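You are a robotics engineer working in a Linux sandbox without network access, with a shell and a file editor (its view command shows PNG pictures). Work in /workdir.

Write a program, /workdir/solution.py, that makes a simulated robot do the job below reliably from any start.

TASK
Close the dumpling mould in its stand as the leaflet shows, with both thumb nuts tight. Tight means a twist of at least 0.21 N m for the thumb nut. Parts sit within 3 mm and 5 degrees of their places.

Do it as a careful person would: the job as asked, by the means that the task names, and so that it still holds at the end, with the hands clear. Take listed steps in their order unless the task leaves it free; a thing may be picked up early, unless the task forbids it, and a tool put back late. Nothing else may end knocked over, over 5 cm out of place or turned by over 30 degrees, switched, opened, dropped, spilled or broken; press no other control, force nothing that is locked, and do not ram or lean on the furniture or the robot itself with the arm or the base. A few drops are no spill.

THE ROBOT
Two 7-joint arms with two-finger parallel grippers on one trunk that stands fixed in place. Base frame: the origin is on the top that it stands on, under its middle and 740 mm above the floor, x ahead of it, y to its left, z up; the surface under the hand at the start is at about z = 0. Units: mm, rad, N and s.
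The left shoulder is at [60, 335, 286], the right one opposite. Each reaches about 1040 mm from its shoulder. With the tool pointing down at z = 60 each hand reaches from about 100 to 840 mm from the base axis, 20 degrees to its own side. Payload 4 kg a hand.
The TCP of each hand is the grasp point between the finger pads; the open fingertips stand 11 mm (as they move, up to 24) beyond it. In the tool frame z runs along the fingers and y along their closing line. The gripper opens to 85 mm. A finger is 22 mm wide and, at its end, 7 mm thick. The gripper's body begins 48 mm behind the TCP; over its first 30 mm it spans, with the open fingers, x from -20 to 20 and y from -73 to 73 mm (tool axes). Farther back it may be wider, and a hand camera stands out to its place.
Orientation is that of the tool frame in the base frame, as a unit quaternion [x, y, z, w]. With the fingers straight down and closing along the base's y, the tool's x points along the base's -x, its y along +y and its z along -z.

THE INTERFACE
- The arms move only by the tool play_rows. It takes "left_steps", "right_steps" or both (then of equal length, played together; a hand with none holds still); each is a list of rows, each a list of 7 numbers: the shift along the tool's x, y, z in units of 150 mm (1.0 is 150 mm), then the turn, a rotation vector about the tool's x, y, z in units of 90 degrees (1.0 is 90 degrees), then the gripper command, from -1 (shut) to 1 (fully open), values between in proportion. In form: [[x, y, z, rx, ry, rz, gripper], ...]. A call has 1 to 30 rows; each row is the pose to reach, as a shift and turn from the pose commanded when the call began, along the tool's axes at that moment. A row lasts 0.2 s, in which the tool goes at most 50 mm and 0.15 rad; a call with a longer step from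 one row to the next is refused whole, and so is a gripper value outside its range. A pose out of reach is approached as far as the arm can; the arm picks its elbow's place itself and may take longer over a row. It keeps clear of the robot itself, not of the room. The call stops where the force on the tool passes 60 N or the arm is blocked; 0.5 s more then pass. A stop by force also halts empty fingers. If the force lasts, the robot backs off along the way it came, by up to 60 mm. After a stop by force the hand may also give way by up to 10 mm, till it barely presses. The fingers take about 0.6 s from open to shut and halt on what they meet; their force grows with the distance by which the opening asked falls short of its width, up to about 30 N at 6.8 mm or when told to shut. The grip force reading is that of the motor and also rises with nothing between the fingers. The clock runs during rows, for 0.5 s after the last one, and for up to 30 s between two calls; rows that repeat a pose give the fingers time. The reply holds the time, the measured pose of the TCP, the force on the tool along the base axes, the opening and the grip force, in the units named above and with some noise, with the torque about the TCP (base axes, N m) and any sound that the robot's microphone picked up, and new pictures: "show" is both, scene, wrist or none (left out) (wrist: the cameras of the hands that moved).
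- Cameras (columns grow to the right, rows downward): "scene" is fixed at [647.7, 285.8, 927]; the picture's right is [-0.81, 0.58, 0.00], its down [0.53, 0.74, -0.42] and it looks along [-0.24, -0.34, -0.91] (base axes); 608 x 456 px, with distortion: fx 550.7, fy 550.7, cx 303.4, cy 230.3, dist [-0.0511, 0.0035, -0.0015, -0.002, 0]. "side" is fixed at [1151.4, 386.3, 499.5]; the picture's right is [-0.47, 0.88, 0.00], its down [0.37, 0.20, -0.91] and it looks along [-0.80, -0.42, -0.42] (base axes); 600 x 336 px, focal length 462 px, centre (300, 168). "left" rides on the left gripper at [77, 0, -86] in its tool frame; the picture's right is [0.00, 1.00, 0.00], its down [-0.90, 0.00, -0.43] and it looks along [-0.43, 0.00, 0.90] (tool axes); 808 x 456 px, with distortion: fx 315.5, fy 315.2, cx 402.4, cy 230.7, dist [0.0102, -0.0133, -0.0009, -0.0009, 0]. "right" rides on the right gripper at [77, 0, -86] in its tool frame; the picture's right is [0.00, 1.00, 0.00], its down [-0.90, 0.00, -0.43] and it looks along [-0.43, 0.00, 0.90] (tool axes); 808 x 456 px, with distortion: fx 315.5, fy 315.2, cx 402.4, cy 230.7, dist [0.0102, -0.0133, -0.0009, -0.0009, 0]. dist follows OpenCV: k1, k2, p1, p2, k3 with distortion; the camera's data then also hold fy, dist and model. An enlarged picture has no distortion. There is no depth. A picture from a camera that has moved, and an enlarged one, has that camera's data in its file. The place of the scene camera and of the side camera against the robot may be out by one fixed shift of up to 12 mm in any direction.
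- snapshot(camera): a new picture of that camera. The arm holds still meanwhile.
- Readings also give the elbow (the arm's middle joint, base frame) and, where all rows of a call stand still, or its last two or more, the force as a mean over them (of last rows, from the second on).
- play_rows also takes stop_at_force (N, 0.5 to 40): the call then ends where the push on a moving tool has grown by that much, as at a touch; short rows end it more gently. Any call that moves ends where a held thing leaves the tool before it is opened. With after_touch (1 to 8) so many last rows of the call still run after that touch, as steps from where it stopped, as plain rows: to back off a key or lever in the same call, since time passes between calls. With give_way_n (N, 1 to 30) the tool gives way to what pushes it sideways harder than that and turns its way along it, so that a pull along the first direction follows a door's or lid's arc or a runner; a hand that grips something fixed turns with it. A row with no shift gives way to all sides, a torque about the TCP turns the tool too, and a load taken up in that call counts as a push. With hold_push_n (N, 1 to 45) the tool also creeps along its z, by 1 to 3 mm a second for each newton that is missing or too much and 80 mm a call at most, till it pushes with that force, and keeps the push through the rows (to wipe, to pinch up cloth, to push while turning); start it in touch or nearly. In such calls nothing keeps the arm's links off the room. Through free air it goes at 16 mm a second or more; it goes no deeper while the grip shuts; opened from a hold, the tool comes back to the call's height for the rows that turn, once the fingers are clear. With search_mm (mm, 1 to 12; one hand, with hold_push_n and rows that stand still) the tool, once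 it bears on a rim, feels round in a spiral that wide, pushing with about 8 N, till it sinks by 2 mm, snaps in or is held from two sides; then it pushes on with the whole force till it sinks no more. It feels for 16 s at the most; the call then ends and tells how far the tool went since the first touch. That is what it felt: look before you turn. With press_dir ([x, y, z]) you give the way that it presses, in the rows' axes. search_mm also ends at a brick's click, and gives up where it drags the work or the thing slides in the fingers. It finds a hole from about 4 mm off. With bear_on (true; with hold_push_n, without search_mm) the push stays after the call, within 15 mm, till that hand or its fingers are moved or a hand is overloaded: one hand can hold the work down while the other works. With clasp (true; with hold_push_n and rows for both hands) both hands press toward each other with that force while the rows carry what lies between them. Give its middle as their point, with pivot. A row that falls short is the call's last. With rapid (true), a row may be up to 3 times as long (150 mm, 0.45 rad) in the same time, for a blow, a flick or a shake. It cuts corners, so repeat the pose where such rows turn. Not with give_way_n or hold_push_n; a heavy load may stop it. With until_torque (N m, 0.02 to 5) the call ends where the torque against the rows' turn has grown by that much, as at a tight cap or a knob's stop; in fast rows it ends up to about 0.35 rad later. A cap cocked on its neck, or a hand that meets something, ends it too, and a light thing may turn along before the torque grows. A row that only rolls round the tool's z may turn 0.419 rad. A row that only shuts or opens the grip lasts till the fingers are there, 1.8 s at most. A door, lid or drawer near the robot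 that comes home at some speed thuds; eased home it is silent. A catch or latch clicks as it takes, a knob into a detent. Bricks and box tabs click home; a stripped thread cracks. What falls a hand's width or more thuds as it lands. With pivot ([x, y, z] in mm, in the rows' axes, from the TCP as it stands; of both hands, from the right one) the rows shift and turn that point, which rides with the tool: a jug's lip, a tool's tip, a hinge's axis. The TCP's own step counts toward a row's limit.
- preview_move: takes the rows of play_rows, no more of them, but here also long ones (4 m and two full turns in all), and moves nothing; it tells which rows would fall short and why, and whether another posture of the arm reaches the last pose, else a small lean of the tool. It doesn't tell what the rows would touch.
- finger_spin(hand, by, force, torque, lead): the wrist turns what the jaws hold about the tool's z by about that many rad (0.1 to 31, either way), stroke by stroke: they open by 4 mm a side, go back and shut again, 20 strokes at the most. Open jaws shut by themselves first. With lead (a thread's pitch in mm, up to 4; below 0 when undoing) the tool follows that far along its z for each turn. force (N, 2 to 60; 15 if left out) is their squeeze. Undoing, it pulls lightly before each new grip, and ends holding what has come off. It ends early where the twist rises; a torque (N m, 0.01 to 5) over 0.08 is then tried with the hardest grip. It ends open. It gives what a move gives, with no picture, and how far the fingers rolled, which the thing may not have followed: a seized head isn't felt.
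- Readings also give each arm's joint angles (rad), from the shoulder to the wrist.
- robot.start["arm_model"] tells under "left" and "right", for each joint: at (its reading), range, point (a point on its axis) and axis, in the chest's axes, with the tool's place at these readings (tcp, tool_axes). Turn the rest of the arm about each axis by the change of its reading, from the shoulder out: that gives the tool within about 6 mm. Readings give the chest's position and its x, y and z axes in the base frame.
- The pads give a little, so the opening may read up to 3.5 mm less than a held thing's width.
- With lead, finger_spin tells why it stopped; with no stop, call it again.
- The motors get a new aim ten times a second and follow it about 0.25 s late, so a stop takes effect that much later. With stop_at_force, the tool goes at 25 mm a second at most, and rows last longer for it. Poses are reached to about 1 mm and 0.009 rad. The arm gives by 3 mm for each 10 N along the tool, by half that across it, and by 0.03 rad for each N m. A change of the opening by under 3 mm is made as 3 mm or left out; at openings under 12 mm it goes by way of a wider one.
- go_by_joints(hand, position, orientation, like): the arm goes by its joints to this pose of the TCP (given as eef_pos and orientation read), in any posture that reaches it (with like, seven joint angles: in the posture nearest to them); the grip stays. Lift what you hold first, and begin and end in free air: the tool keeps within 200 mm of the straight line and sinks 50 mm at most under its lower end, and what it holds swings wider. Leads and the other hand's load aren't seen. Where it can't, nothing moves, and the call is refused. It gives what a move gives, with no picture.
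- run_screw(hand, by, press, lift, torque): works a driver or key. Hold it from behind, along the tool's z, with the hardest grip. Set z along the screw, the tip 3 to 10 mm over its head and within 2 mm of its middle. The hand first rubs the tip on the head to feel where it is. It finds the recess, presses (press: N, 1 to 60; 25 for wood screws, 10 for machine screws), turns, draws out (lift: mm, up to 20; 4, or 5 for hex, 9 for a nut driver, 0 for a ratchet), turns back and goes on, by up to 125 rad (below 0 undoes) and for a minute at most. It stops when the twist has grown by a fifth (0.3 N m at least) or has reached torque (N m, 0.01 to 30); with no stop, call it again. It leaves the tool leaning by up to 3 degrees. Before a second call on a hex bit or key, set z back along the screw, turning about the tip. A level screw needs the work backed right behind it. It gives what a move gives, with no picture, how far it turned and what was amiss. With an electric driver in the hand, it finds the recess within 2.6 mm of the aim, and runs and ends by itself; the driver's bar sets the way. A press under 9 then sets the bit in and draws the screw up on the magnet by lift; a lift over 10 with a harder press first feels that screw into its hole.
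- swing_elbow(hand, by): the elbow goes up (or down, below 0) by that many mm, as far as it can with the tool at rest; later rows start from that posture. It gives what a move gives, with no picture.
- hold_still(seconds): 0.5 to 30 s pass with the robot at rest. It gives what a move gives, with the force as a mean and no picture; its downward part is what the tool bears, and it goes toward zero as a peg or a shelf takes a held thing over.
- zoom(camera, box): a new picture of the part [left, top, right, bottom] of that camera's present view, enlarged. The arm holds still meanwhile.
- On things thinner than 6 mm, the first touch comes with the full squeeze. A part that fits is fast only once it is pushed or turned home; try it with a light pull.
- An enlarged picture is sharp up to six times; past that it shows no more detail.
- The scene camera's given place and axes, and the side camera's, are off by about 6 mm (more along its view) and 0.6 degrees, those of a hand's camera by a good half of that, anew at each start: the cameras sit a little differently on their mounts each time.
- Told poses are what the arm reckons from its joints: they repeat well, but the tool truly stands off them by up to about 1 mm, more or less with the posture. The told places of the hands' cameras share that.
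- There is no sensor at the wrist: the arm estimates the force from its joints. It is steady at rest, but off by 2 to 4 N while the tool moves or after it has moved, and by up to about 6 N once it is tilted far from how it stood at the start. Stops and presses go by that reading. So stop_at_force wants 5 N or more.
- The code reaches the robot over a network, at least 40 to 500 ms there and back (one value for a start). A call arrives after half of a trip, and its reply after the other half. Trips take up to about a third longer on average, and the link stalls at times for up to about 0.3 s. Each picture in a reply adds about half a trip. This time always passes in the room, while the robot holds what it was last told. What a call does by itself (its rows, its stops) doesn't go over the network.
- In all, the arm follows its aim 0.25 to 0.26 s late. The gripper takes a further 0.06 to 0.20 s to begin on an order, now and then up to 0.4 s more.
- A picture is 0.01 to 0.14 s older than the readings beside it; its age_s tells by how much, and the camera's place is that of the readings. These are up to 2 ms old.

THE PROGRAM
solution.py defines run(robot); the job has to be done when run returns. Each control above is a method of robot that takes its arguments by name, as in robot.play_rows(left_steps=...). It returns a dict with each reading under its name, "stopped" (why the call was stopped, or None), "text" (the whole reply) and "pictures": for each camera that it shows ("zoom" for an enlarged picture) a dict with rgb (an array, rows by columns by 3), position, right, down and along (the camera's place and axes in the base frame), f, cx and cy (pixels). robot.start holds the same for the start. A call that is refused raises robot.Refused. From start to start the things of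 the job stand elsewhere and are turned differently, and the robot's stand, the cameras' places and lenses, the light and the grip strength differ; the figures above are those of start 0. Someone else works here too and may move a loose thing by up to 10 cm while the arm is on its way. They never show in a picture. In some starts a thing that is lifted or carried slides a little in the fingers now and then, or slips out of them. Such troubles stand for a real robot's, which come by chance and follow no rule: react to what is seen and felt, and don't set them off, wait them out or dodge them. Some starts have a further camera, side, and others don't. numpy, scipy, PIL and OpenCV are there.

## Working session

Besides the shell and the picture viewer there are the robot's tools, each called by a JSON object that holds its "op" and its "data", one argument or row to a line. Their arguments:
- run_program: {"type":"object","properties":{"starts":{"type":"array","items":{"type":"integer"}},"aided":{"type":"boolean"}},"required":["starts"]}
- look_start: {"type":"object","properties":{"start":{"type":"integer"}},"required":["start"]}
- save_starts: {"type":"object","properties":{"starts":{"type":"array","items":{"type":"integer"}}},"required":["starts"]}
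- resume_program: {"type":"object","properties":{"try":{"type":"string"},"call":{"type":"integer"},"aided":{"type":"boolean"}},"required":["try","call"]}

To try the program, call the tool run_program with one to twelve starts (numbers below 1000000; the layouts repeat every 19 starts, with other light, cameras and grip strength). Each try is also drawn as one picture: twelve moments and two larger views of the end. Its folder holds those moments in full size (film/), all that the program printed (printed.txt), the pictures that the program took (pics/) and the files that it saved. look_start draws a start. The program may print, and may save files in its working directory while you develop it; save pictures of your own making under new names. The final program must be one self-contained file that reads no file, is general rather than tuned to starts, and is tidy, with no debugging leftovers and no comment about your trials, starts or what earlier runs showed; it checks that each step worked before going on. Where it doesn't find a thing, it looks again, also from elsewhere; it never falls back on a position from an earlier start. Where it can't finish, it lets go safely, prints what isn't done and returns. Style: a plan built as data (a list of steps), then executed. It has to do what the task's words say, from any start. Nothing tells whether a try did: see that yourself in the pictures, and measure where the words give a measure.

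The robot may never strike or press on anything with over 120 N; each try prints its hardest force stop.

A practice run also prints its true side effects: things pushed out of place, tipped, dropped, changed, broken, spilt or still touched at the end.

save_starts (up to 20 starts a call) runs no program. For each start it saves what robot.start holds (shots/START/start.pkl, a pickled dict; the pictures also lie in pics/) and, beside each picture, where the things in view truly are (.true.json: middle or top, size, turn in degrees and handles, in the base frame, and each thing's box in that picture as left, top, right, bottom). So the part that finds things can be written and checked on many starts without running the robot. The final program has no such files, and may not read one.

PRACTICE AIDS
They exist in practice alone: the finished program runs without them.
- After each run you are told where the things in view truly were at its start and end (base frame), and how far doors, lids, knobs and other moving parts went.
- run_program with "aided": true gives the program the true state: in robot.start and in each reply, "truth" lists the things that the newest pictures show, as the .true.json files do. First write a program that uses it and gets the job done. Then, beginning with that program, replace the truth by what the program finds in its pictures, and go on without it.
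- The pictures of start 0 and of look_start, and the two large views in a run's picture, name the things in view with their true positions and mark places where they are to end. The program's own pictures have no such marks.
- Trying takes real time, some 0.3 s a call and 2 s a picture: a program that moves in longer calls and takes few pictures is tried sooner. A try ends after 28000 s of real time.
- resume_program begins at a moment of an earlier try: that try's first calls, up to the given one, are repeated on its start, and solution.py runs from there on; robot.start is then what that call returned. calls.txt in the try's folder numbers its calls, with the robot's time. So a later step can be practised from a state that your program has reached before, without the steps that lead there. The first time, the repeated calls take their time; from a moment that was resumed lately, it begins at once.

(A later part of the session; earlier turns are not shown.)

{"op": "run_program", "data": {
  "starts": [400,401,402,403,404,405,406,407,408,409,307,413],
  "aided": true
}}

```text
start 400: the program ran to its end; ended at 940 s after 441 calls; force stops 0; side effects: none; picture: runs/034_start400/film.png
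truly, at the start (base frame, mm): mould stand middle [278.0, 51.0, 41.0], turned -109.0 degrees; pink mould half middle [247.0, 301.0, 26.0], turned -153.0 degrees; blue mould half middle [384.0, 193.0, 26.0], turned -72.0 degrees; funnel plate middle [345.0, 446.0, 16.0], turned 82.0 degrees; thumb nut middle [265.0, -204.0, 9.0], turned 109.0 degrees; thumb nut middle [456.0, 65.0, 9.0], turned 79.0 degrees; leaflet middle [627.0, 182.0, 133.0], turned -92.0 degrees
truly, at the end (base frame, mm): mould stand middle [275.0, 51.0, 41.0], turned -109.0 degrees; pink mould half middle [279.0, 62.0, 40.0], turned -109.0 degrees; blue mould half middle [271.0, 38.0, 40.0], turned 71.0 degrees; funnel plate middle [275.0, 51.0, 82.0], turned 71.0 degrees; thumb nut middle [259.0, 2.0, 80.0], turned 150.0 degrees; thumb nut middle [292.0, 100.0, 80.0], turned 91.0 degrees
MODE {'gain': 0.6, 'noise': 1.5}
Could not put the pink half in the stand: the pink half slipped out of the fingers.
Could not put the pink half in the stand: the pink half slipped out of the fingers.
Could not put the pink half in the stand: the pink half slipped out of the fingers.
Could not slide the blue half down beside it: the left arm has no clear way to its goal.
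The thumb nut by the pink half is down and bears a twist of 0.21 N m.
The thumb nut by the blue half is down and bears a twist of 0.21 N m.
cpu 55 calls 441

start 401: the program ran to its end; ended at 730 s after 305 calls; force stops 0; side effects: none; picture: runs/034_start401/film.png
truly, at the start (base frame, mm): mould stand middle [272.0, 78.0, 41.0], turned 156.0 degrees; pink mould half middle [374.0, 215.0, 26.0], turned -143.0 degrees; blue mould half middle [460.0, -106.0, 26.0], turned 53.0 degrees; funnel plate middle [444.0, 397.0, 16.0], turned -167.0 degrees; thumb nut middle [468.0, 106.0, 9.0], turned -77.0 degrees; thumb nut middle [533.0, 36.0, 9.0], turned -175.0 degrees; leaflet middle [678.0, 132.0, 133.0], turned -92.0 degrees
truly, at the end (base frame, mm): mould stand middle [272.0, 78.0, 41.0], turned 156.0 degrees; pink mould half middle [283.0, 73.0, 40.0], turned 156.0 degrees; blue mould half middle [261.0, 83.0, 40.0], turned -24.0 degrees; funnel plate middle [274.0, 78.0, 82.0], turned 156.0 degrees; thumb nut middle [320.0, 56.0, 80.0], turned -73.0 degrees; thumb nut middle [225.0, 99.0, 80.0], turned -21.0 degrees
MODE {'gain': 1.45}
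The thumb nut by the pink half is down and bears a twist of 0.21 N m.
The thumb nut by the blue half is down and bears a twist of 0.21 N m.
cpu 28 calls 305

start 402: the program ran to its end; ended at 696 s after 313 calls; force stops 0; side effects: none; picture: runs/034_start402/film.png
truly, at the start (base frame, mm): mould stand middle [460.0, 40.0, 41.0], turned -147.0 degrees; pink mould half middle [630.0, 107.0, 26.0], turned 120.0 degrees; blue mould half middle [224.0, -7.0, 26.0], turned 23.0 degrees; funnel plate middle [672.0, -104.0, 16.0], turned 26.0 degrees; thumb nut middle [279.0, -67.0, 9.0], turned -90.0 degrees; thumb nut middle [305.0, -186.0, 9.0], turned -116.0 degrees; leaflet middle [435.0, -339.0, 133.0], turned -179.0 degrees
truly, at the end (base frame, mm): mould stand middle [459.0, 40.0, 41.0], turned -147.0 degrees; pink mould half middle [469.0, 47.0, 40.0], turned -147.0 degrees; blue mould half middle [448.0, 33.0, 40.0], turned 33.0 degrees; funnel plate middle [459.0, 41.0, 82.0], turned 33.0 degrees; thumb nut middle [503.0, 68.0, 80.0], turned -59.0 degrees; thumb nut middle [416.0, 12.0, 80.0], turned -56.0 degrees
MODE {'cast': (1.14, 1, 0.87), 'gain': 1.25}
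The thumb nut by the pink half is down and bears a twist of 0.21 N m.
The thumb nut by the blue half is down and bears a twist of 0.21 N m.
cpu 33 calls 313

start 403: the program ran to its end; ended at 751 s after 336 calls; force stops 0; side effects: none; picture: runs/034_start403/film.png
truly, at the start (base frame, mm): mould stand middle [515.0, 155.0, 41.0], turned 139.0 degrees; pink mould half middle [683.0, 20.0, 26.0], turned 117.0 degrees; blue mould half middle [444.0, -143.0, 26.0], turned -153.0 degrees; funnel plate middle [844.0, -69.0, 16.0], turned -123.0 degrees; thumb nut middle [519.0, -168.0, 9.0], turned -90.0 degrees; thumb nut middle [522.0, -120.0, 9.0], turned 0.0 degrees; leaflet middle [593.0, -322.0, 133.0], turned -177.0 degrees
truly, at the end (base frame, mm): mould stand middle [515.0, 154.0, 41.0], turned 139.0 degrees; pink mould half middle [524.0, 146.0, 40.0], turned 139.0 degrees; blue mould half middle [504.0, 163.0, 40.0], turned -41.0 degrees; funnel plate middle [515.0, 155.0, 82.0], turned -41.0 degrees; thumb nut middle [475.0, 188.0, 80.0], turned -39.0 degrees; thumb nut middle [554.0, 121.0, 80.0], turned 54.0 degrees
MODE {'cast': (0.86, 1, 1.14), 'gain': 0.8}
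The thumb nut by the pink half is down and bears a twist of 0.21 N m.
The thumb nut by the blue half is down and bears a twist of 0.21 N m.
cpu 40 calls 336

start 404: the program ran to its end; ended at 863 s after 349 calls; force stops 0; side effects: none; picture: runs/034_start404/film.png
truly, at the start (base frame, mm): mould stand middle [519.0, 105.0, 41.0], turned 27.0 degrees; pink mould half middle [723.0, 104.0, 26.0], turned 73.0 degrees; blue mould half middle [315.0, 63.0, 26.0], turned -158.0 degrees; funnel plate middle [758.0, -100.0, 16.0], turned -40.0 degrees; thumb nut middle [529.0, -51.0, 9.0], turned -129.0 degrees; thumb nut middle [256.0, -30.0, 9.0], turned 134.0 degrees; leaflet middle [421.0, -280.0, 133.0], turned 177.0 degrees
truly, at the end (base frame, mm): mould stand middle [518.0, 105.0, 41.0], turned 27.0 degrees; pink mould half middle [508.0, 100.0, 40.0], turned 27.0 degrees; blue mould half middle [530.0, 112.0, 40.0], turned -153.0 degrees; funnel plate middle [518.0, 105.0, 82.0], turned 26.0 degrees; thumb nut middle [472.0, 81.0, 80.0], turned -104.0 degrees; thumb nut middle [565.0, 129.0, 80.0], turned 158.0 degrees
MODE {'cast': (0.88, 1, 0.88), 'blur': 0.7}
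Could not put the pink half in the stand: the pink half has moved.
The thumb nut by the pink half is down and bears a twist of 0.21 N m.
The thumb nut by the blue half is down and bears a twist of 0.21 N m.
cpu 39 calls 349

start 405: the program ran to its end; ended at 793 s after 344 calls; force stops 0; side effects: none; picture: runs/034_start405/film.png
truly, at the start (base frame, mm): mould stand middle [365.0, -50.0, 41.0], turned 129.0 degrees; pink mould half middle [160.0, -61.0, 26.0], turned -90.0 degrees; blue mould half middle [560.0, 38.0, 26.0], turned 118.0 degrees; funnel plate middle [173.0, 107.0, 16.0], turned 121.0 degrees; thumb nut middle [586.0, -71.0, 9.0], turned 63.0 degrees; thumb nut middle [681.0, 36.0, 9.0], turned -4.0 degrees; leaflet middle [414.0, 334.0, 133.0], turned -1.0 degrees
truly, at the end (base frame, mm): mould stand middle [365.0, -51.0, 41.0], turned 129.0 degrees; pink mould half middle [372.0, -60.0, 40.0], turned 129.0 degrees; blue mould half middle [356.0, -40.0, 40.0], turned -51.0 degrees; funnel plate middle [365.0, -51.0, 82.0], turned 129.0 degrees; thumb nut middle [398.0, -91.0, 80.0], turned 99.0 degrees; thumb nut middle [332.0, -10.0, 80.0], turned 1.0 degrees
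MODE {'cast': (1.12, 1, 1.12), 'noise': 2}
Could not put the pink half in the stand: the pink half has moved.
The thumb nut by the pink half is down and bears a twist of 0.21 N m.
The thumb nut by the blue half is down and bears a twist of 0.21 N m.
cpu 36 calls 344

start 406: the program ran to its end; ended at 689 s after 316 calls; force stops 0; side effects: none; picture: runs/034_start406/film.png
truly, at the start (base frame, mm): mould stand middle [357.0, 65.0, 41.0], turned 76.0 degrees; pink mould half middle [273.0, 244.0, 26.0], turned 179.0 degrees; blue mould half middle [388.0, -97.0, 26.0], turned -132.0 degrees; funnel plate middle [501.0, 304.0, 16.0], turned -95.0 degrees; thumb nut middle [500.0, -63.0, 9.0], turned -89.0 degrees; thumb nut middle [517.0, -138.0, 9.0], turned 173.0 degrees; leaflet middle [673.0, 112.0, 133.0], turned -84.0 degrees
truly, at the end (base frame, mm): mould stand middle [355.0, 65.0, 41.0], turned 75.0 degrees; pink mould half middle [352.0, 53.0, 40.0], turned 76.0 degrees; blue mould half middle [358.0, 77.0, 40.0], turned -105.0 degrees; funnel plate middle [355.0, 64.0, 82.0], turned -105.0 degrees; thumb nut middle [342.0, 14.0, 80.0], turned -71.0 degrees; thumb nut middle [368.0, 115.0, 80.0], turned -141.0 degrees
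MODE {'blur': 0.9}
Could not lay the funnel plate on: the funnel plate has moved.
The thumb nut by the pink half is down and bears a twist of 0.21 N m.
The thumb nut by the blue half is down and bears a twist of 0.21 N m.
cpu 31 calls 316

start 407: the program ran to its end; ended at 862 s after 366 calls; force stops 0; side effects: none; picture: runs/034_start407/film.png
truly, at the start (base frame, mm): mould stand middle [491.0, 95.0, 41.0], turned -89.0 degrees; pink mould half middle [646.0, -63.0, 26.0], turned 94.0 degrees; blue mould half middle [239.0, -40.0, 26.0], turned 96.0 degrees; funnel plate middle [521.0, -132.0, 16.0], turned 162.0 degrees; thumb nut middle [180.0, 22.0, 9.0], turned -90.0 degrees; thumb nut middle [221.0, -167.0, 9.0], turned 26.0 degrees; leaflet middle [475.0, -314.0, 133.0], turned 178.0 degrees
truly, at the end (base frame, mm): mould stand middle [491.0, 95.0, 41.0], turned -88.0 degrees; pink mould half middle [490.0, 108.0, 40.0], turned -88.0 degrees; blue mould half middle [491.0, 82.0, 40.0], turned 92.0 degrees; funnel plate middle [490.0, 96.0, 82.0], turned 92.0 degrees; thumb nut middle [488.0, 147.0, 80.0], turned -55.0 degrees; thumb nut middle [493.0, 44.0, 80.0], turned 89.0 degrees
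MODE {'blur': 0.6, 'gain': 0.7, 'noise': 1.5}
Could not start the second thumb nut: the views of the stand don't agree.
Could not start the second thumb nut: the views of the stand don't agree.
Could not start the second thumb nut: the views of the stand don't agree.
The thumb nut by the pink half is down and bears a twist of 0.21 N m.
The thumb nut by the blue half is down and bears a twist of 0.21 N m.
cpu 41 calls 366

start 408: the program ran to its end; ended at 1108 s after 601 calls; force stops 0; side effects: mm nut1 is still touched; picture: runs/034_start408/film.png
truly, at the start (base frame, mm): mould stand middle [271.0, 81.0, 41.0], turned 164.0 degrees; pink mould half middle [302.0, 207.0, 26.0], turned -164.0 degrees; blue mould half middle [489.0, -151.0, 26.0], turned 31.0 degrees; funnel plate middle [496.0, 289.0, 16.0], turned 84.0 degrees; thumb nut middle [428.0, 185.0, 9.0], turned -170.0 degrees; thumb nut middle [443.0, -38.0, 9.0], turned 107.0 degrees; leaflet middle [667.0, -11.0, 133.0], turned -90.0 degrees
truly, at the end (base frame, mm): mould stand middle [271.0, 81.0, 41.0], turned 163.0 degrees; pink mould half middle [295.0, 186.0, 26.0], turned 133.0 degrees; blue mould half middle [259.0, 84.0, 40.0], turned -17.0 degrees; funnel plate middle [270.0, 80.0, 82.0], turned -17.0 degrees; thumb nut middle [321.0, 65.0, 80.0], turned -125.0 degrees; thumb nut middle [222.0, 96.0, 86.0], turned -95.0 degrees
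CAPPED experiment cap
MODE {'gain': 1.3, 'blur': 0.6}
Could not slide the blue half down beside it: the blue half slipped out of the fingers.
Could not slide the blue half down beside it: the right arm was stopped: it fell short of its goal.
Could not start the first thumb nut: the thumb nut slipped out of the fingers.
Could not start the first thumb nut: the fingers met something beside the thumb nut.
Could not start the first thumb nut: the thumb nut slipped out of the fingers.
Could not start the second thumb nut: the thumb nut slipped out of the fingers.
Could not start the second thumb nut: the thumb nut slipped out of the fingers.
The thumb nut by the pink half is down and bears a twist of 0.21 N m.
cpu 111 calls 601

start 409: the program ran to its end; ended at 883 s after 351 calls; force stops 0; side effects: none; picture: runs/034_start409/film.png
truly, at the start (base frame, mm): mould stand middle [428.0, 92.0, 41.0], turned -29.0 degrees; pink mould half middle [592.0, 106.0, 26.0], turned 81.0 degrees; blue mould half middle [431.0, -101.0, 26.0], turned -47.0 degrees; funnel plate middle [787.0, 100.0, 16.0], turned -84.0 degrees; thumb nut middle [457.0, -32.0, 9.0], turned 179.0 degrees; thumb nut middle [232.0, 41.0, 9.0], turned 138.0 degrees; leaflet middle [511.0, -261.0, 133.0], turned 178.0 degrees
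truly, at the end (base frame, mm): mould stand middle [428.0, 93.0, 41.0], turned -30.0 degrees; pink mould half middle [417.0, 98.0, 40.0], turned -29.0 degrees; blue mould half middle [439.0, 86.0, 40.0], turned 150.0 degrees; funnel plate middle [428.0, 93.0, 82.0], turned -30.0 degrees; thumb nut middle [382.0, 118.0, 80.0], turned -123.0 degrees; thumb nut middle [473.0, 67.0, 80.0], turned -167.0 degrees
MODE {'noise': 3}
The thumb nut by the pink half is down and bears a twist of 0.21 N m.
The thumb nut by the blue half is down and bears a twist of 0.21 N m.
cpu 39 calls 351

start 307: the program ran to its end; ended at 710 s after 324 calls; force stops 0; side effects: none; picture: runs/034_start307/film.png
truly, at the start (base frame, mm): mould stand middle [460.0, 40.0, 41.0], turned -147.0 degrees; pink mould half middle [630.0, 107.0, 26.0], turned 120.0 degrees; blue mould half middle [224.0, -7.0, 26.0], turned 23.0 degrees; funnel plate middle [672.0, -104.0, 16.0], turned 26.0 degrees; thumb nut middle [279.0, -67.0, 9.0], turned -90.0 degrees; thumb nut middle [305.0, -186.0, 9.0], turned -116.0 degrees; leaflet middle [435.0, -339.0, 133.0], turned -179.0 degrees
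truly, at the end (base frame, mm): mould stand middle [460.0, 40.0, 41.0], turned -148.0 degrees; pink mould half middle [471.0, 46.0, 40.0], turned -147.0 degrees; blue mould half middle [450.0, 32.0, 40.0], turned 33.0 degrees; funnel plate middle [460.0, 41.0, 82.0], turned 32.0 degrees; thumb nut middle [504.0, 68.0, 80.0], turned -61.0 degrees; thumb nut middle [416.0, 12.0, 80.0], turned -56.0 degrees
MODE {}
Could not put the pink half in the stand: the pink half has moved.
The thumb nut by the pink half is down and bears a twist of 0.21 N m.
The thumb nut by the blue half is down and bears a twist of 0.21 N m.
cpu 35 calls 324

start 413: the program ran to its end; ended at 676 s after 311 calls; force stops 0; side effects: none; picture: runs/034_start413/film.png
truly, at the start (base frame, mm): mould stand middle [210.0, 36.0, 41.0], turned -67.0 degrees; pink mould half middle [163.0, 202.0, 26.0], turned -167.0 degrees; blue mould half middle [397.0, -141.0, 26.0], turned -27.0 degrees; funnel plate middle [433.0, 227.0, 16.0], turned 111.0 degrees; thumb nut middle [343.0, 140.0, 9.0], turned 57.0 degrees; thumb nut middle [463.0, -13.0, 9.0], turned 131.0 degrees; leaflet middle [631.0, -8.0, 133.0], turned -94.0 degrees
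truly, at the end (base frame, mm): mould stand middle [211.0, 36.0, 41.0], turned -67.0 degrees; pink mould half middle [206.0, 47.0, 40.0], turned -67.0 degrees; blue mould half middle [216.0, 24.0, 40.0], turned 113.0 degrees; funnel plate middle [211.0, 36.0, 82.0], turned 113.0 degrees; thumb nut middle [190.0, 84.0, 80.0], turned 107.0 degrees; thumb nut middle [231.0, -12.0, 80.0], turned -179.0 degrees
MODE {}
The thumb nut by the pink half is down and bears a twist of 0.21 N m.
The thumb nut by the blue half is down and bears a twist of 0.21 N m.
cpu 32 calls 311
```

```bash
cd /workdir/dev; grep -n -v -E "best_of|^    roll|refresh|sight_stand" ../runs/034_start408/trace.txt | sed -n 8,120p | cut -c1-200
```

```text
8:  [8 t10] spot(funnel plate, _) -> ([505.   280.     0.    82.29   0.  ]) 
9:  [8 t10] spot(thumb nut, _) -> ([454. -47.   0.   0.   0.], [439. 175.   0.   0.   0.]) 
10:  [11 t16] reach(left) -> True at [280.2   70.   144.6   62.93   0.11] q [ 0.27  0.42 -0.78  2.07  0.42  0.8   0.74] droop 15 gap 85.1
13:  [14 t20] reach(left) -> True at [268.7   83.   145.7  142.91   0.11] q [ 0.53  0.31 -0.41  2.13  0.18  0.73 -0.42] droop 3 gap 85.1
16:  [17 t25] reach(left) -> True at [ 268.8    81.1   144.9  -137.29    0.26] q [ 0.81  0.28 -0.08  2.13  0.04  0.73 -1.66] droop 0 gap 85.1
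19:  [18 t25] calibrate(left) -> None [-1.29 -1.29  0.75] [0.05 0.   0.01] [270.03  81.08   0.01 163.91   0.  ]
20:  [18 t25] look_over(stand) -> None [270.03  81.08   0.01 163.91   0.  ]((pink half, [315.  200.    0.   14.4   0. ]), (blue half, [ 505.  -160.     0.    50.4    0. ]), (funnel plate, [505.   280.
21:  [18 t25] has_got_in(pink half) -> False 
22:  [20 t28] reach(left) -> True at [ 315.    200.1   144.4  -165.75    0.23] q [-0.02  0.26 -0.57  2.23  0.21  0.7  -0.95] droop 4 gap 85.1
29:  [21 t28] inspect(left, pink half, [315.  200.    0.   14.4   0. ]) -> [ 302.89  207.54    0.02 -163.97    0.  ] 
30:  [23 t33] reach(left) -> True at [ 303.1   207.8    77.5  -163.9     0.26] q [ 0.13  0.41 -0.41  2.37  0.39  0.42 -1.15] droop 5 gap 70.4
31:  [23 t33] approach(pink half, [ 302.89  207.54    0.02 -163.97    0.  ]) -> (left, Grasp([ 0.   0.  40.2  0.   0. ] w52 m18 c0.0), True) 
32:  [24 t33] check_unmoved(left, pink half, [ 302.89  207.54    0.02 -163.97    0.  ]) -> [ 302.29  207.43   -0.01 -163.82    0.02] 
33:  [26 t37] feel([ 302.3   207.43   40.19 -163.82    0.02]) -> True err [ 0.2  -0.13  0.11] F [-1.3, 0.1, 3.9]
34:  [27 t37] check_unmoved(left, pink half, [ 302.29  207.43   -0.01 -163.82    0.02]) -> [ 302.42  207.45   -0.18 -163.93    0.01] 
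35:  [29 t41] pick(left, pink half, [ 302.89  207.54    0.02 -163.97    0.  ], Grasp([ 0.   0.  40.2  0.   0. ] w52 m18 c0.0)) -> None at [ 301.9   207.1    67.3  -163.9     0.34] q [ 0.16  0.44 -0.39
36:  [31 t45] reach(left) -> True at [281.2   77.8   83.8  164.13   0.34] q [ 0.43  0.52 -0.56  2.16  0.5   0.59 -1.08] droop 13 gap 52.0
38:  [32 t45] sight_load(left, _) -> Body([280.83  77.71  42.3  164.37   0.46]) hold [-0.3   0.43 41.5 ] [0.13 0.46 0.24]
40:  [33 t47] feel([281.17  78.2   72.69 163.71   0.48]) -> True err [ 0.43 -0.   -0.09] F [0.0, -0.1, 0.7]
42:  [34 t47] sight_load(left, _) -> Body([281.13  77.95  30.67 163.89   0.33]) hold [ 0.07  0.56 41.93] [0.09 0.89 0.33]
44:  [36 t50] feel([281.22  78.19  62.13 163.64   0.9 ]) -> True err [-0.12 -0.09 -0.03] F [0.0, -0.5, 1.6]
45:  [37 t52] feel([281.22  78.19  57.93 163.64   0.9 ]) -> True err [-0.62 -0.19 -0.13] F [0.7, 0.0, 1.9]
46:  [38 t53] feel([283.81  77.44  57.93 163.64   0.9 ]) -> True err [ 0.09  0.26 -0.63] F [-0.9, 0.2, 0.8]
47:  [39 t55] feel([283.81  77.44  54.93 163.64   0.9 ]) -> True err [-0.11  0.26 -0.13] F [-0.4, 0.2, 1.8]
49:  [40 t55] sight_load(left, _) -> Body([283.46  77.7   12.93 164.15   0.58]) hold [ 0.55  0.21 41.87] [0.24 1.64 0.48]
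50:  [40 t55] insert(left, pink half) -> None 
53:  [44 t59] confirm(_, pink half) -> 0.98 
54:  [44 t59] place(pink half) -> None 
55:  [44 t59] has_got_in(blue half) -> False 
56:  [46 t63] reach(left) -> True at [ 504.6  -160.4   145.2  -129.84    0.23] q [ 0.74  1.01 -0.28  0.76  0.24  1.38 -1.81] droop 5 gap 62.1
62:  [50 t71] reach(left) -> True at [ 487.9  -152.1   145.5    29.43    0.34] q [ 0.55  1.08 -0.9   0.87  0.77  1.45  1.43] droop 47 gap 62.1
68:  [51 t71] inspect(left, blue half, [ 505.  -160.     0.    50.4    0. ]) -> [ 488.58 -151.39   -0.04   32.68    0.  ] 
69:  [55 t83] reach(left) -> True at [ 488.4  -151.4    78.2  -147.48    0.16] q [ 0.94  1.01  0.24  0.97 -0.22  1.19 -1.29] droop 3 gap 69.9
70:  [55 t83] approach(blue half, [ 488.58 -151.39   -0.04   32.68    0.  ]) -> (left, Grasp([  0.    0.   40.2 180.    0. ] w52 m18 c0.0), True) 
71:  [56 t83] check_unmoved(left, blue half, [ 488.58 -151.39   -0.04   32.68    0.  ]) -> [ 487.82 -151.73   -0.09   28.85    0.01] 
72:  [58 t87] feel([ 487.82 -151.74   40.11 -151.15    0.01]) -> True err [-0.12  0.14  0.19] F [0.4, 0.0, 1.7]
73:  [59 t87] check_unmoved(left, blue half, [ 487.82 -151.73   -0.09   28.85    0.01]) -> [ 487.83 -151.97   -0.15   28.74    0.02] 
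74:  [61 t91] pick(left, blue half, [ 488.58 -151.39   -0.04   32.68    0.  ], Grasp([  0.    0.   40.2 180.    0. ] w52 m18 c0.0)) -> None at [ 488.4  -151.4    67.4  -151.29    0.16] q [ 0.93  1.02 
75:      [63] STOPPED stopped in row 13 (left hand): the held thing left the tool; the commanded pose is now the measured one
76:  [63 t95] reach(left) !! the blue half slipped out of the fingers
77:  [63 t95] insert(left, blue half) !! the blue half slipped out of the fingers
78:  [63 t95] place(blue half) !! the blue half slipped out of the fingers
79:Could not slide the blue half down beside it: the blue half slipped out of the fingers.
80:  [65 t97] recover(None) -> None 
81:  [65 t97] has_got_in(blue half) -> False 
82:  [67 t99] reach(left) -> True at [346.2   -7.1  144.9  180.     0.11] q [ 0.93  0.5   0.09  1.77 -0.06  0.88 -0.81] droop 0 gap 49.9
88:  [68 t99] inspect(left, blue half, [346.3  -7.3   0.    0.    0. ]) -> None 
89:    blot -> (0.92, [354.3 -43.3  20. ]) (0.0s)
90:  [71 t102] reach(left) -> True at [354.4  -42.6  144.9  180.     0.26] q [ 0.96  0.56  0.09  1.65 -0.06  0.94 -0.85] droop 0 gap 49.9
96:  [72 t102] inspect(left, blue half, [354.3 -43.3   0.  180.    0. ]) -> None 
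97:  [74 t104] reach(left) -> True at [424.7  -43.1  145.3  180.     0.16] q [ 0.85  0.65  0.09  1.48 -0.07  1.02 -0.74] droop 0 gap 69.9
98:  [77 t108] reach(left) -> True at [ 354.9  -113.5   145.     90.16    0.16] q [ 0.8   0.7  -0.32  1.43  0.24  1.05  0.4 ] droop 6 gap 69.9
99:  [80 t112] reach(left) -> True at [284.3  -43.3  144.8    0.     0.46] q [ 0.52  0.62 -0.77  1.78  0.51  0.95  1.64] droop 27 gap 69.9
100:  [84 t122] reach(left) -> True at [354.    27.   145.2  -90.08   0.16] q [ 1.14  0.48  0.48  1.85 -0.29  0.87 -2.09] droop 6 gap 69.9
101:    blot -> (0.91, [350.3 -43.3   2. ]) (0.1s)
102:    locate -> (0.93, [376.44 -39.98  13.     9.57  90.  ]) (1.3s)
103:      truth [([352.0, -44.0, 13.0], -170.0, 90)] mine [350.8 -44.3  13. ] up [-0.99 -0.17  0.  ]
104:  [85 t122] study(left, blue half, [354.3 -43.3  20. ], [346.3  -7.3   0.    0.    0. ]) -> [376.44 -39.98  13.     9.57  90.  ] 
105:  [85 t122] reach(left) -> False at [354.    27.   145.2  -90.08   0.16] q [ 1.14  0.48  0.48  1.85 -0.29  0.87 -2.09] droop 6 gap 69.9
106:  [85 t122] reach(left) -> False at [354.    27.   145.2  -90.08   0.16] q [ 1.14  0.48  0.48  1.85 -0.29  0.87 -2.09] droop 6 gap 69.9
107:  [85 t122] reach(left) -> False at [354.    27.   145.2  -90.08   0.16] q [ 1.14  0.48  0.48  1.85 -0.29  0.87 -2.09] droop 6 gap 69.9
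108:  [85 t122] reach(left) -> False at [354.    27.   145.2  -90.08   0.16] q [ 1.14  0.48  0.48  1.85 -0.29  0.87 -2.09] droop 6 gap 69.9
109:  [88 t141] reach(left) -> True at [354.6  -64.8   51.    99.65  42.24] q [ 1.02  1.26 -0.16  0.75  0.35  1.84  0.25] droop 2 gap 69.9
110:  [88 t141] approach(blue half, [376.44 -39.98  13.     9.57  90.  ]) -> (left, Grasp([10.55  4.5  26.   48.   90.  ] w52 m18 c16.4), False) 
111:  [89 t141] check_unmoved(left, blue half, [376.44 -39.98  13.     9.57  90.  ]) -> [376.44 -39.98  13.     9.57  90.  ] 
112:  [91 t145] feel([350.05 -39.87  23.55  99.57  42.  ]) -> True err [-0.45  0.07  0.25] F [-1.8, -2.3, -1.2]
113:  [92 t145] check_unmoved(left, blue half, [376.44 -39.98  13.     9.57  90.  ]) -> [376.44 -39.98  13.     9.57  90.  ] 
114:  [94 t149] pick(left, blue half, [376.44 -39.98  13.     9.57  90.  ], Grasp([10.55  4.5  26.   48.   90.  ] w52 m18 c16.4)) -> None at [352.3  -52.8   46.    99.73  41.98] q [ 1.01  1.24 -0.16  
115:  [97 t159] reach(left) -> True at [ 385.8  -121.3    53.7  -170.53   42.22] q [ 0.61  1.23 -0.15  0.82 -0.39  1.6  -0.78] droop 2 gap 52.4
116:  [98 t162] feel([ 385.77 -121.46   20.9  -170.43   42.06]) -> False err [-0.17 -0.14  3.1 ] F [2.0, -0.4, 9.1]
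117:  [101 t167] put_down(left) -> None 
118:  [103 t170] reach(left) -> True at [385.6  -95.1  145.4  -80.59   0.26] q [ 1.2   0.7   0.49  1.44 -0.35  1.08 -2.38] droop 10 gap 62.3
124:  [104 t170] inspect(left, blue half, [385.8  -94.64  12.86  99.35  89.94]) -> None 
125:    blot -> (0.91, [ 389.8  -118.64   20.  ]) (0.0s)
126:  [107 t173] reach(left) -> True at [ 389.3  -118.6   144.7   -80.76    0.26] q [ 1.2   0.75  0.48  1.34 -0.36  1.13 -2.41] droop 11 gap 62.3
132:  [108 t173] inspect(left, blue half, [ 389.8  -118.64    0.    -80.63    0.  ]) -> None 
133:  [110 t176] reach(left) -> True at [377.8  -49.1  145.4  -80.59   0.11] q [ 1.18  0.63  0.49  1.59 -0.34  1.01 -2.32] droop 9 gap 70.4
134:  [113 t180] reach(left) -> True at [ 459.   -107.8   145.   -170.94    0.26] q [ 0.87  0.8   0.08  1.17 -0.07  1.17 -0.94] droop 0 gap 70.4
135:  [116 t184] reach(left) -> True at [ 401.5  -187.6   145.     99.33    0.16] q [ 0.87  0.9  -0.28  1.02  0.23  1.26  0.29] droop 5 gap 70.4
136:  [119 t188] reach(left) -> True at [ 320.8  -130.2   145.2     9.52    0.36] q [ 0.68  0.77 -0.67  1.44  0.51  1.11  1.53] droop 27 gap 70.4
137:    blot -> (0.92, [ 389.8  -118.64    2.  ]) (0.1s)
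138:    locate -> (0.94, [385.3  -95.53  13.    99.97  90.  ]) (1.4s)
139:      truth [([390.0, -121.0, 13.0], -79.0, 90)] mine [ 389.8  -121.14   13.  ] up [ 0.17 -0.98  0.  ]
140:  [120 t188] study(left, blue half, [ 389.8  -118.64   20.  ], [385.8  -94.64  12.86  99.35  89.94]) -> [385.3  -95.53  13.    99.97  90.  ] 
141:  [120 t188] reach(left) -> False at [ 320.8  -130.2   145.2     9.52    0.36] q [ 0.68  0.77 -0.67  1.44  0.51  1.11  1.53] droop 27 gap 70.4
142:  [123 t198] reach(left) -> True at [319.2  659.4  379.7  121.08   0.11] q [-0.77  0.25  0.18  1.34 -0.04  1.56  1.98] droop 0 gap 70.4
143:  [125 t203] reach(right) -> True at [269.5   81.7  144.6  -82.46   0.11] q [ 0.73  0.61 -0.56  1.68  0.38  0.96  0.26] droop 15 gap 85.1
146:  [128 t208] reach(right) -> True at [ 271.4    83.8   144.8  -162.64    0.26] q [ 0.97  0.55 -0.19  1.68  0.12  0.92 -0.9 ] droop 2 gap 85.1
149:  [131 t212] reach(right) -> True at [272.7   80.1  145.1  117.58   0.41] q [ 1.2   0.53  0.15  1.71 -0.1   0.9  -2.09] droop 1 gap 85.1
152:  [132 t212] calibrate(right) -> None [-0.33  0.75  5.99] [ 0.21 -0.24 -0.11] [269.77  81.16   0.01 163.64   0.  ]
153:  [134 t218] reach(right) -> True at [ 395.3  -156.     52.1   100.     42.09] q [-0.24  0.79 -0.21  2.11 -0.96  0.7  -0.44] droop 4 gap 70.4
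154:  [134 t218] approach(blue half, [385.3  -95.53  13.    99.97  90.  ]) -> (right, Grasp([10.55  0.   35.5   0.   48.  ] w52 m18 c8.4), False) 
155:  [135 t218] check_unmoved(right, blue half, [385.3  -95.53  13.    99.97  90.  ]) -> [385.3  -95.53  13.    99.97  90.  ] 
156:  [137 t222] feel([ 391.45 -130.5    23.55   99.97   42.  ]) -> True err [-0.25  0.5  -0.65] F [0.5, 0.3, 0.3]
157:  [138 t222] check_unmoved(right, blue half, [385.3  -95.53  13.    99.97  90.  ]) -> [385.3  -95.53  13.    99.97  90.  ] 
158:  [140 t226] pick(right, blue half, [385.3  -95.53  13.    99.97  90.  ], Grasp([10.55  0.   35.5   0.   48.  ] w52 m18 c8.4)) -> None at [ 393.5  -142.9    45.4   100.     42.01] q [-0.22  0.81 -
159:  [142 t231] reach(right) -> True at [ 388.4  -108.9    64.8    99.76   47.83] q [ 1.41  1.08  0.74  1.56  0.    1.22 -2.21] droop 47 gap 52.0
160:      [143] STOPPED stopped in row 10 (right hand): the force on the tool changed by as much as was asked; the commanded pose now lies on the row's line, as far along as 
161:  [143 t234] feel([ 388.35 -109.38   32.01   99.91   47.91]) -> False err [ 0.65 -0.52  3.79] F [-0.3, 0.4, 1.2]
162:  [146 t238] put_down(right) -> None 
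163:  [148 t239] reach(right) -> True at [ 389.6  -119.2   144.8    99.82    0.16] q [ 0.98  0.44  0.57  1.95 -0.31  0.84 -1.65] droop 8 gap 62.1
169:  [149 t239] inspect(right, blue half, [ 389.95 -119.33   -0.12   99.83    0.04]) -> [ 389.98 -119.93   -0.02  100.04    0.  ] 
170:  [151 t243] reach(right) -> True at [ 389.8  -120.2    77.6    99.82    0.11] q [ 0.91  0.57  0.48  2.02 -0.42  0.65 -1.55] droop 9 gap 69.9
171:  [151 t243] approach(blue half, [ 389.98 -119.93   -0.02  100.04    0.  ]) -> (right, Grasp([ 0.   0.  40.2  0.   0. ] w52 m18 c0.0), True) 
172:  [152 t243] check_unmoved(right, blue half, [ 389.98 -119.93   -0.02  100.04    0.  ]) -> [ 390.02 -120.12   -0.13   99.8     0.02] 
173:  [154 t247] feel([ 390.01 -120.12   40.07   99.8     0.02]) -> True err [ 0.19  0.02 -0.57] F [0.8, 0.6, 0.9]
174:  [155 t247] check_unmoved(right, blue half, [ 390.02 -120.12   -0.13   99.8     0.02]) -> [ 390.27 -119.69   -0.41   99.7     0.02] 
175:  [157 t250] pick(right, blue half, [ 389.98 -119.93   -0.02  100.04    0.  ], Grasp([ 0.   0.  40.2  0.   0. ] w52 m18 c0.0)) -> None at [ 390.6  -119.9    67.5    99.82    0.26] q [ 0.9   0.59  
176:  [161 t268] reach(right) !! the right arm was stopped: it fell short of its goal
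177:  [161 t268] insert(right, blue half) !! the right arm was stopped: it fell short of its goal
178:  [161 t268] place(blue half) !! the right arm was stopped: it fell short of its goal
179:Could not slide the blue half down beside it: the right arm was stopped: it fell short of its goal.
180:  [162 t269] feel([256.02  84.88 135.95 -16.34   0.34]) -> False err [0.68 1.92 3.25] F [1.6, 1.6, 4.7]
```

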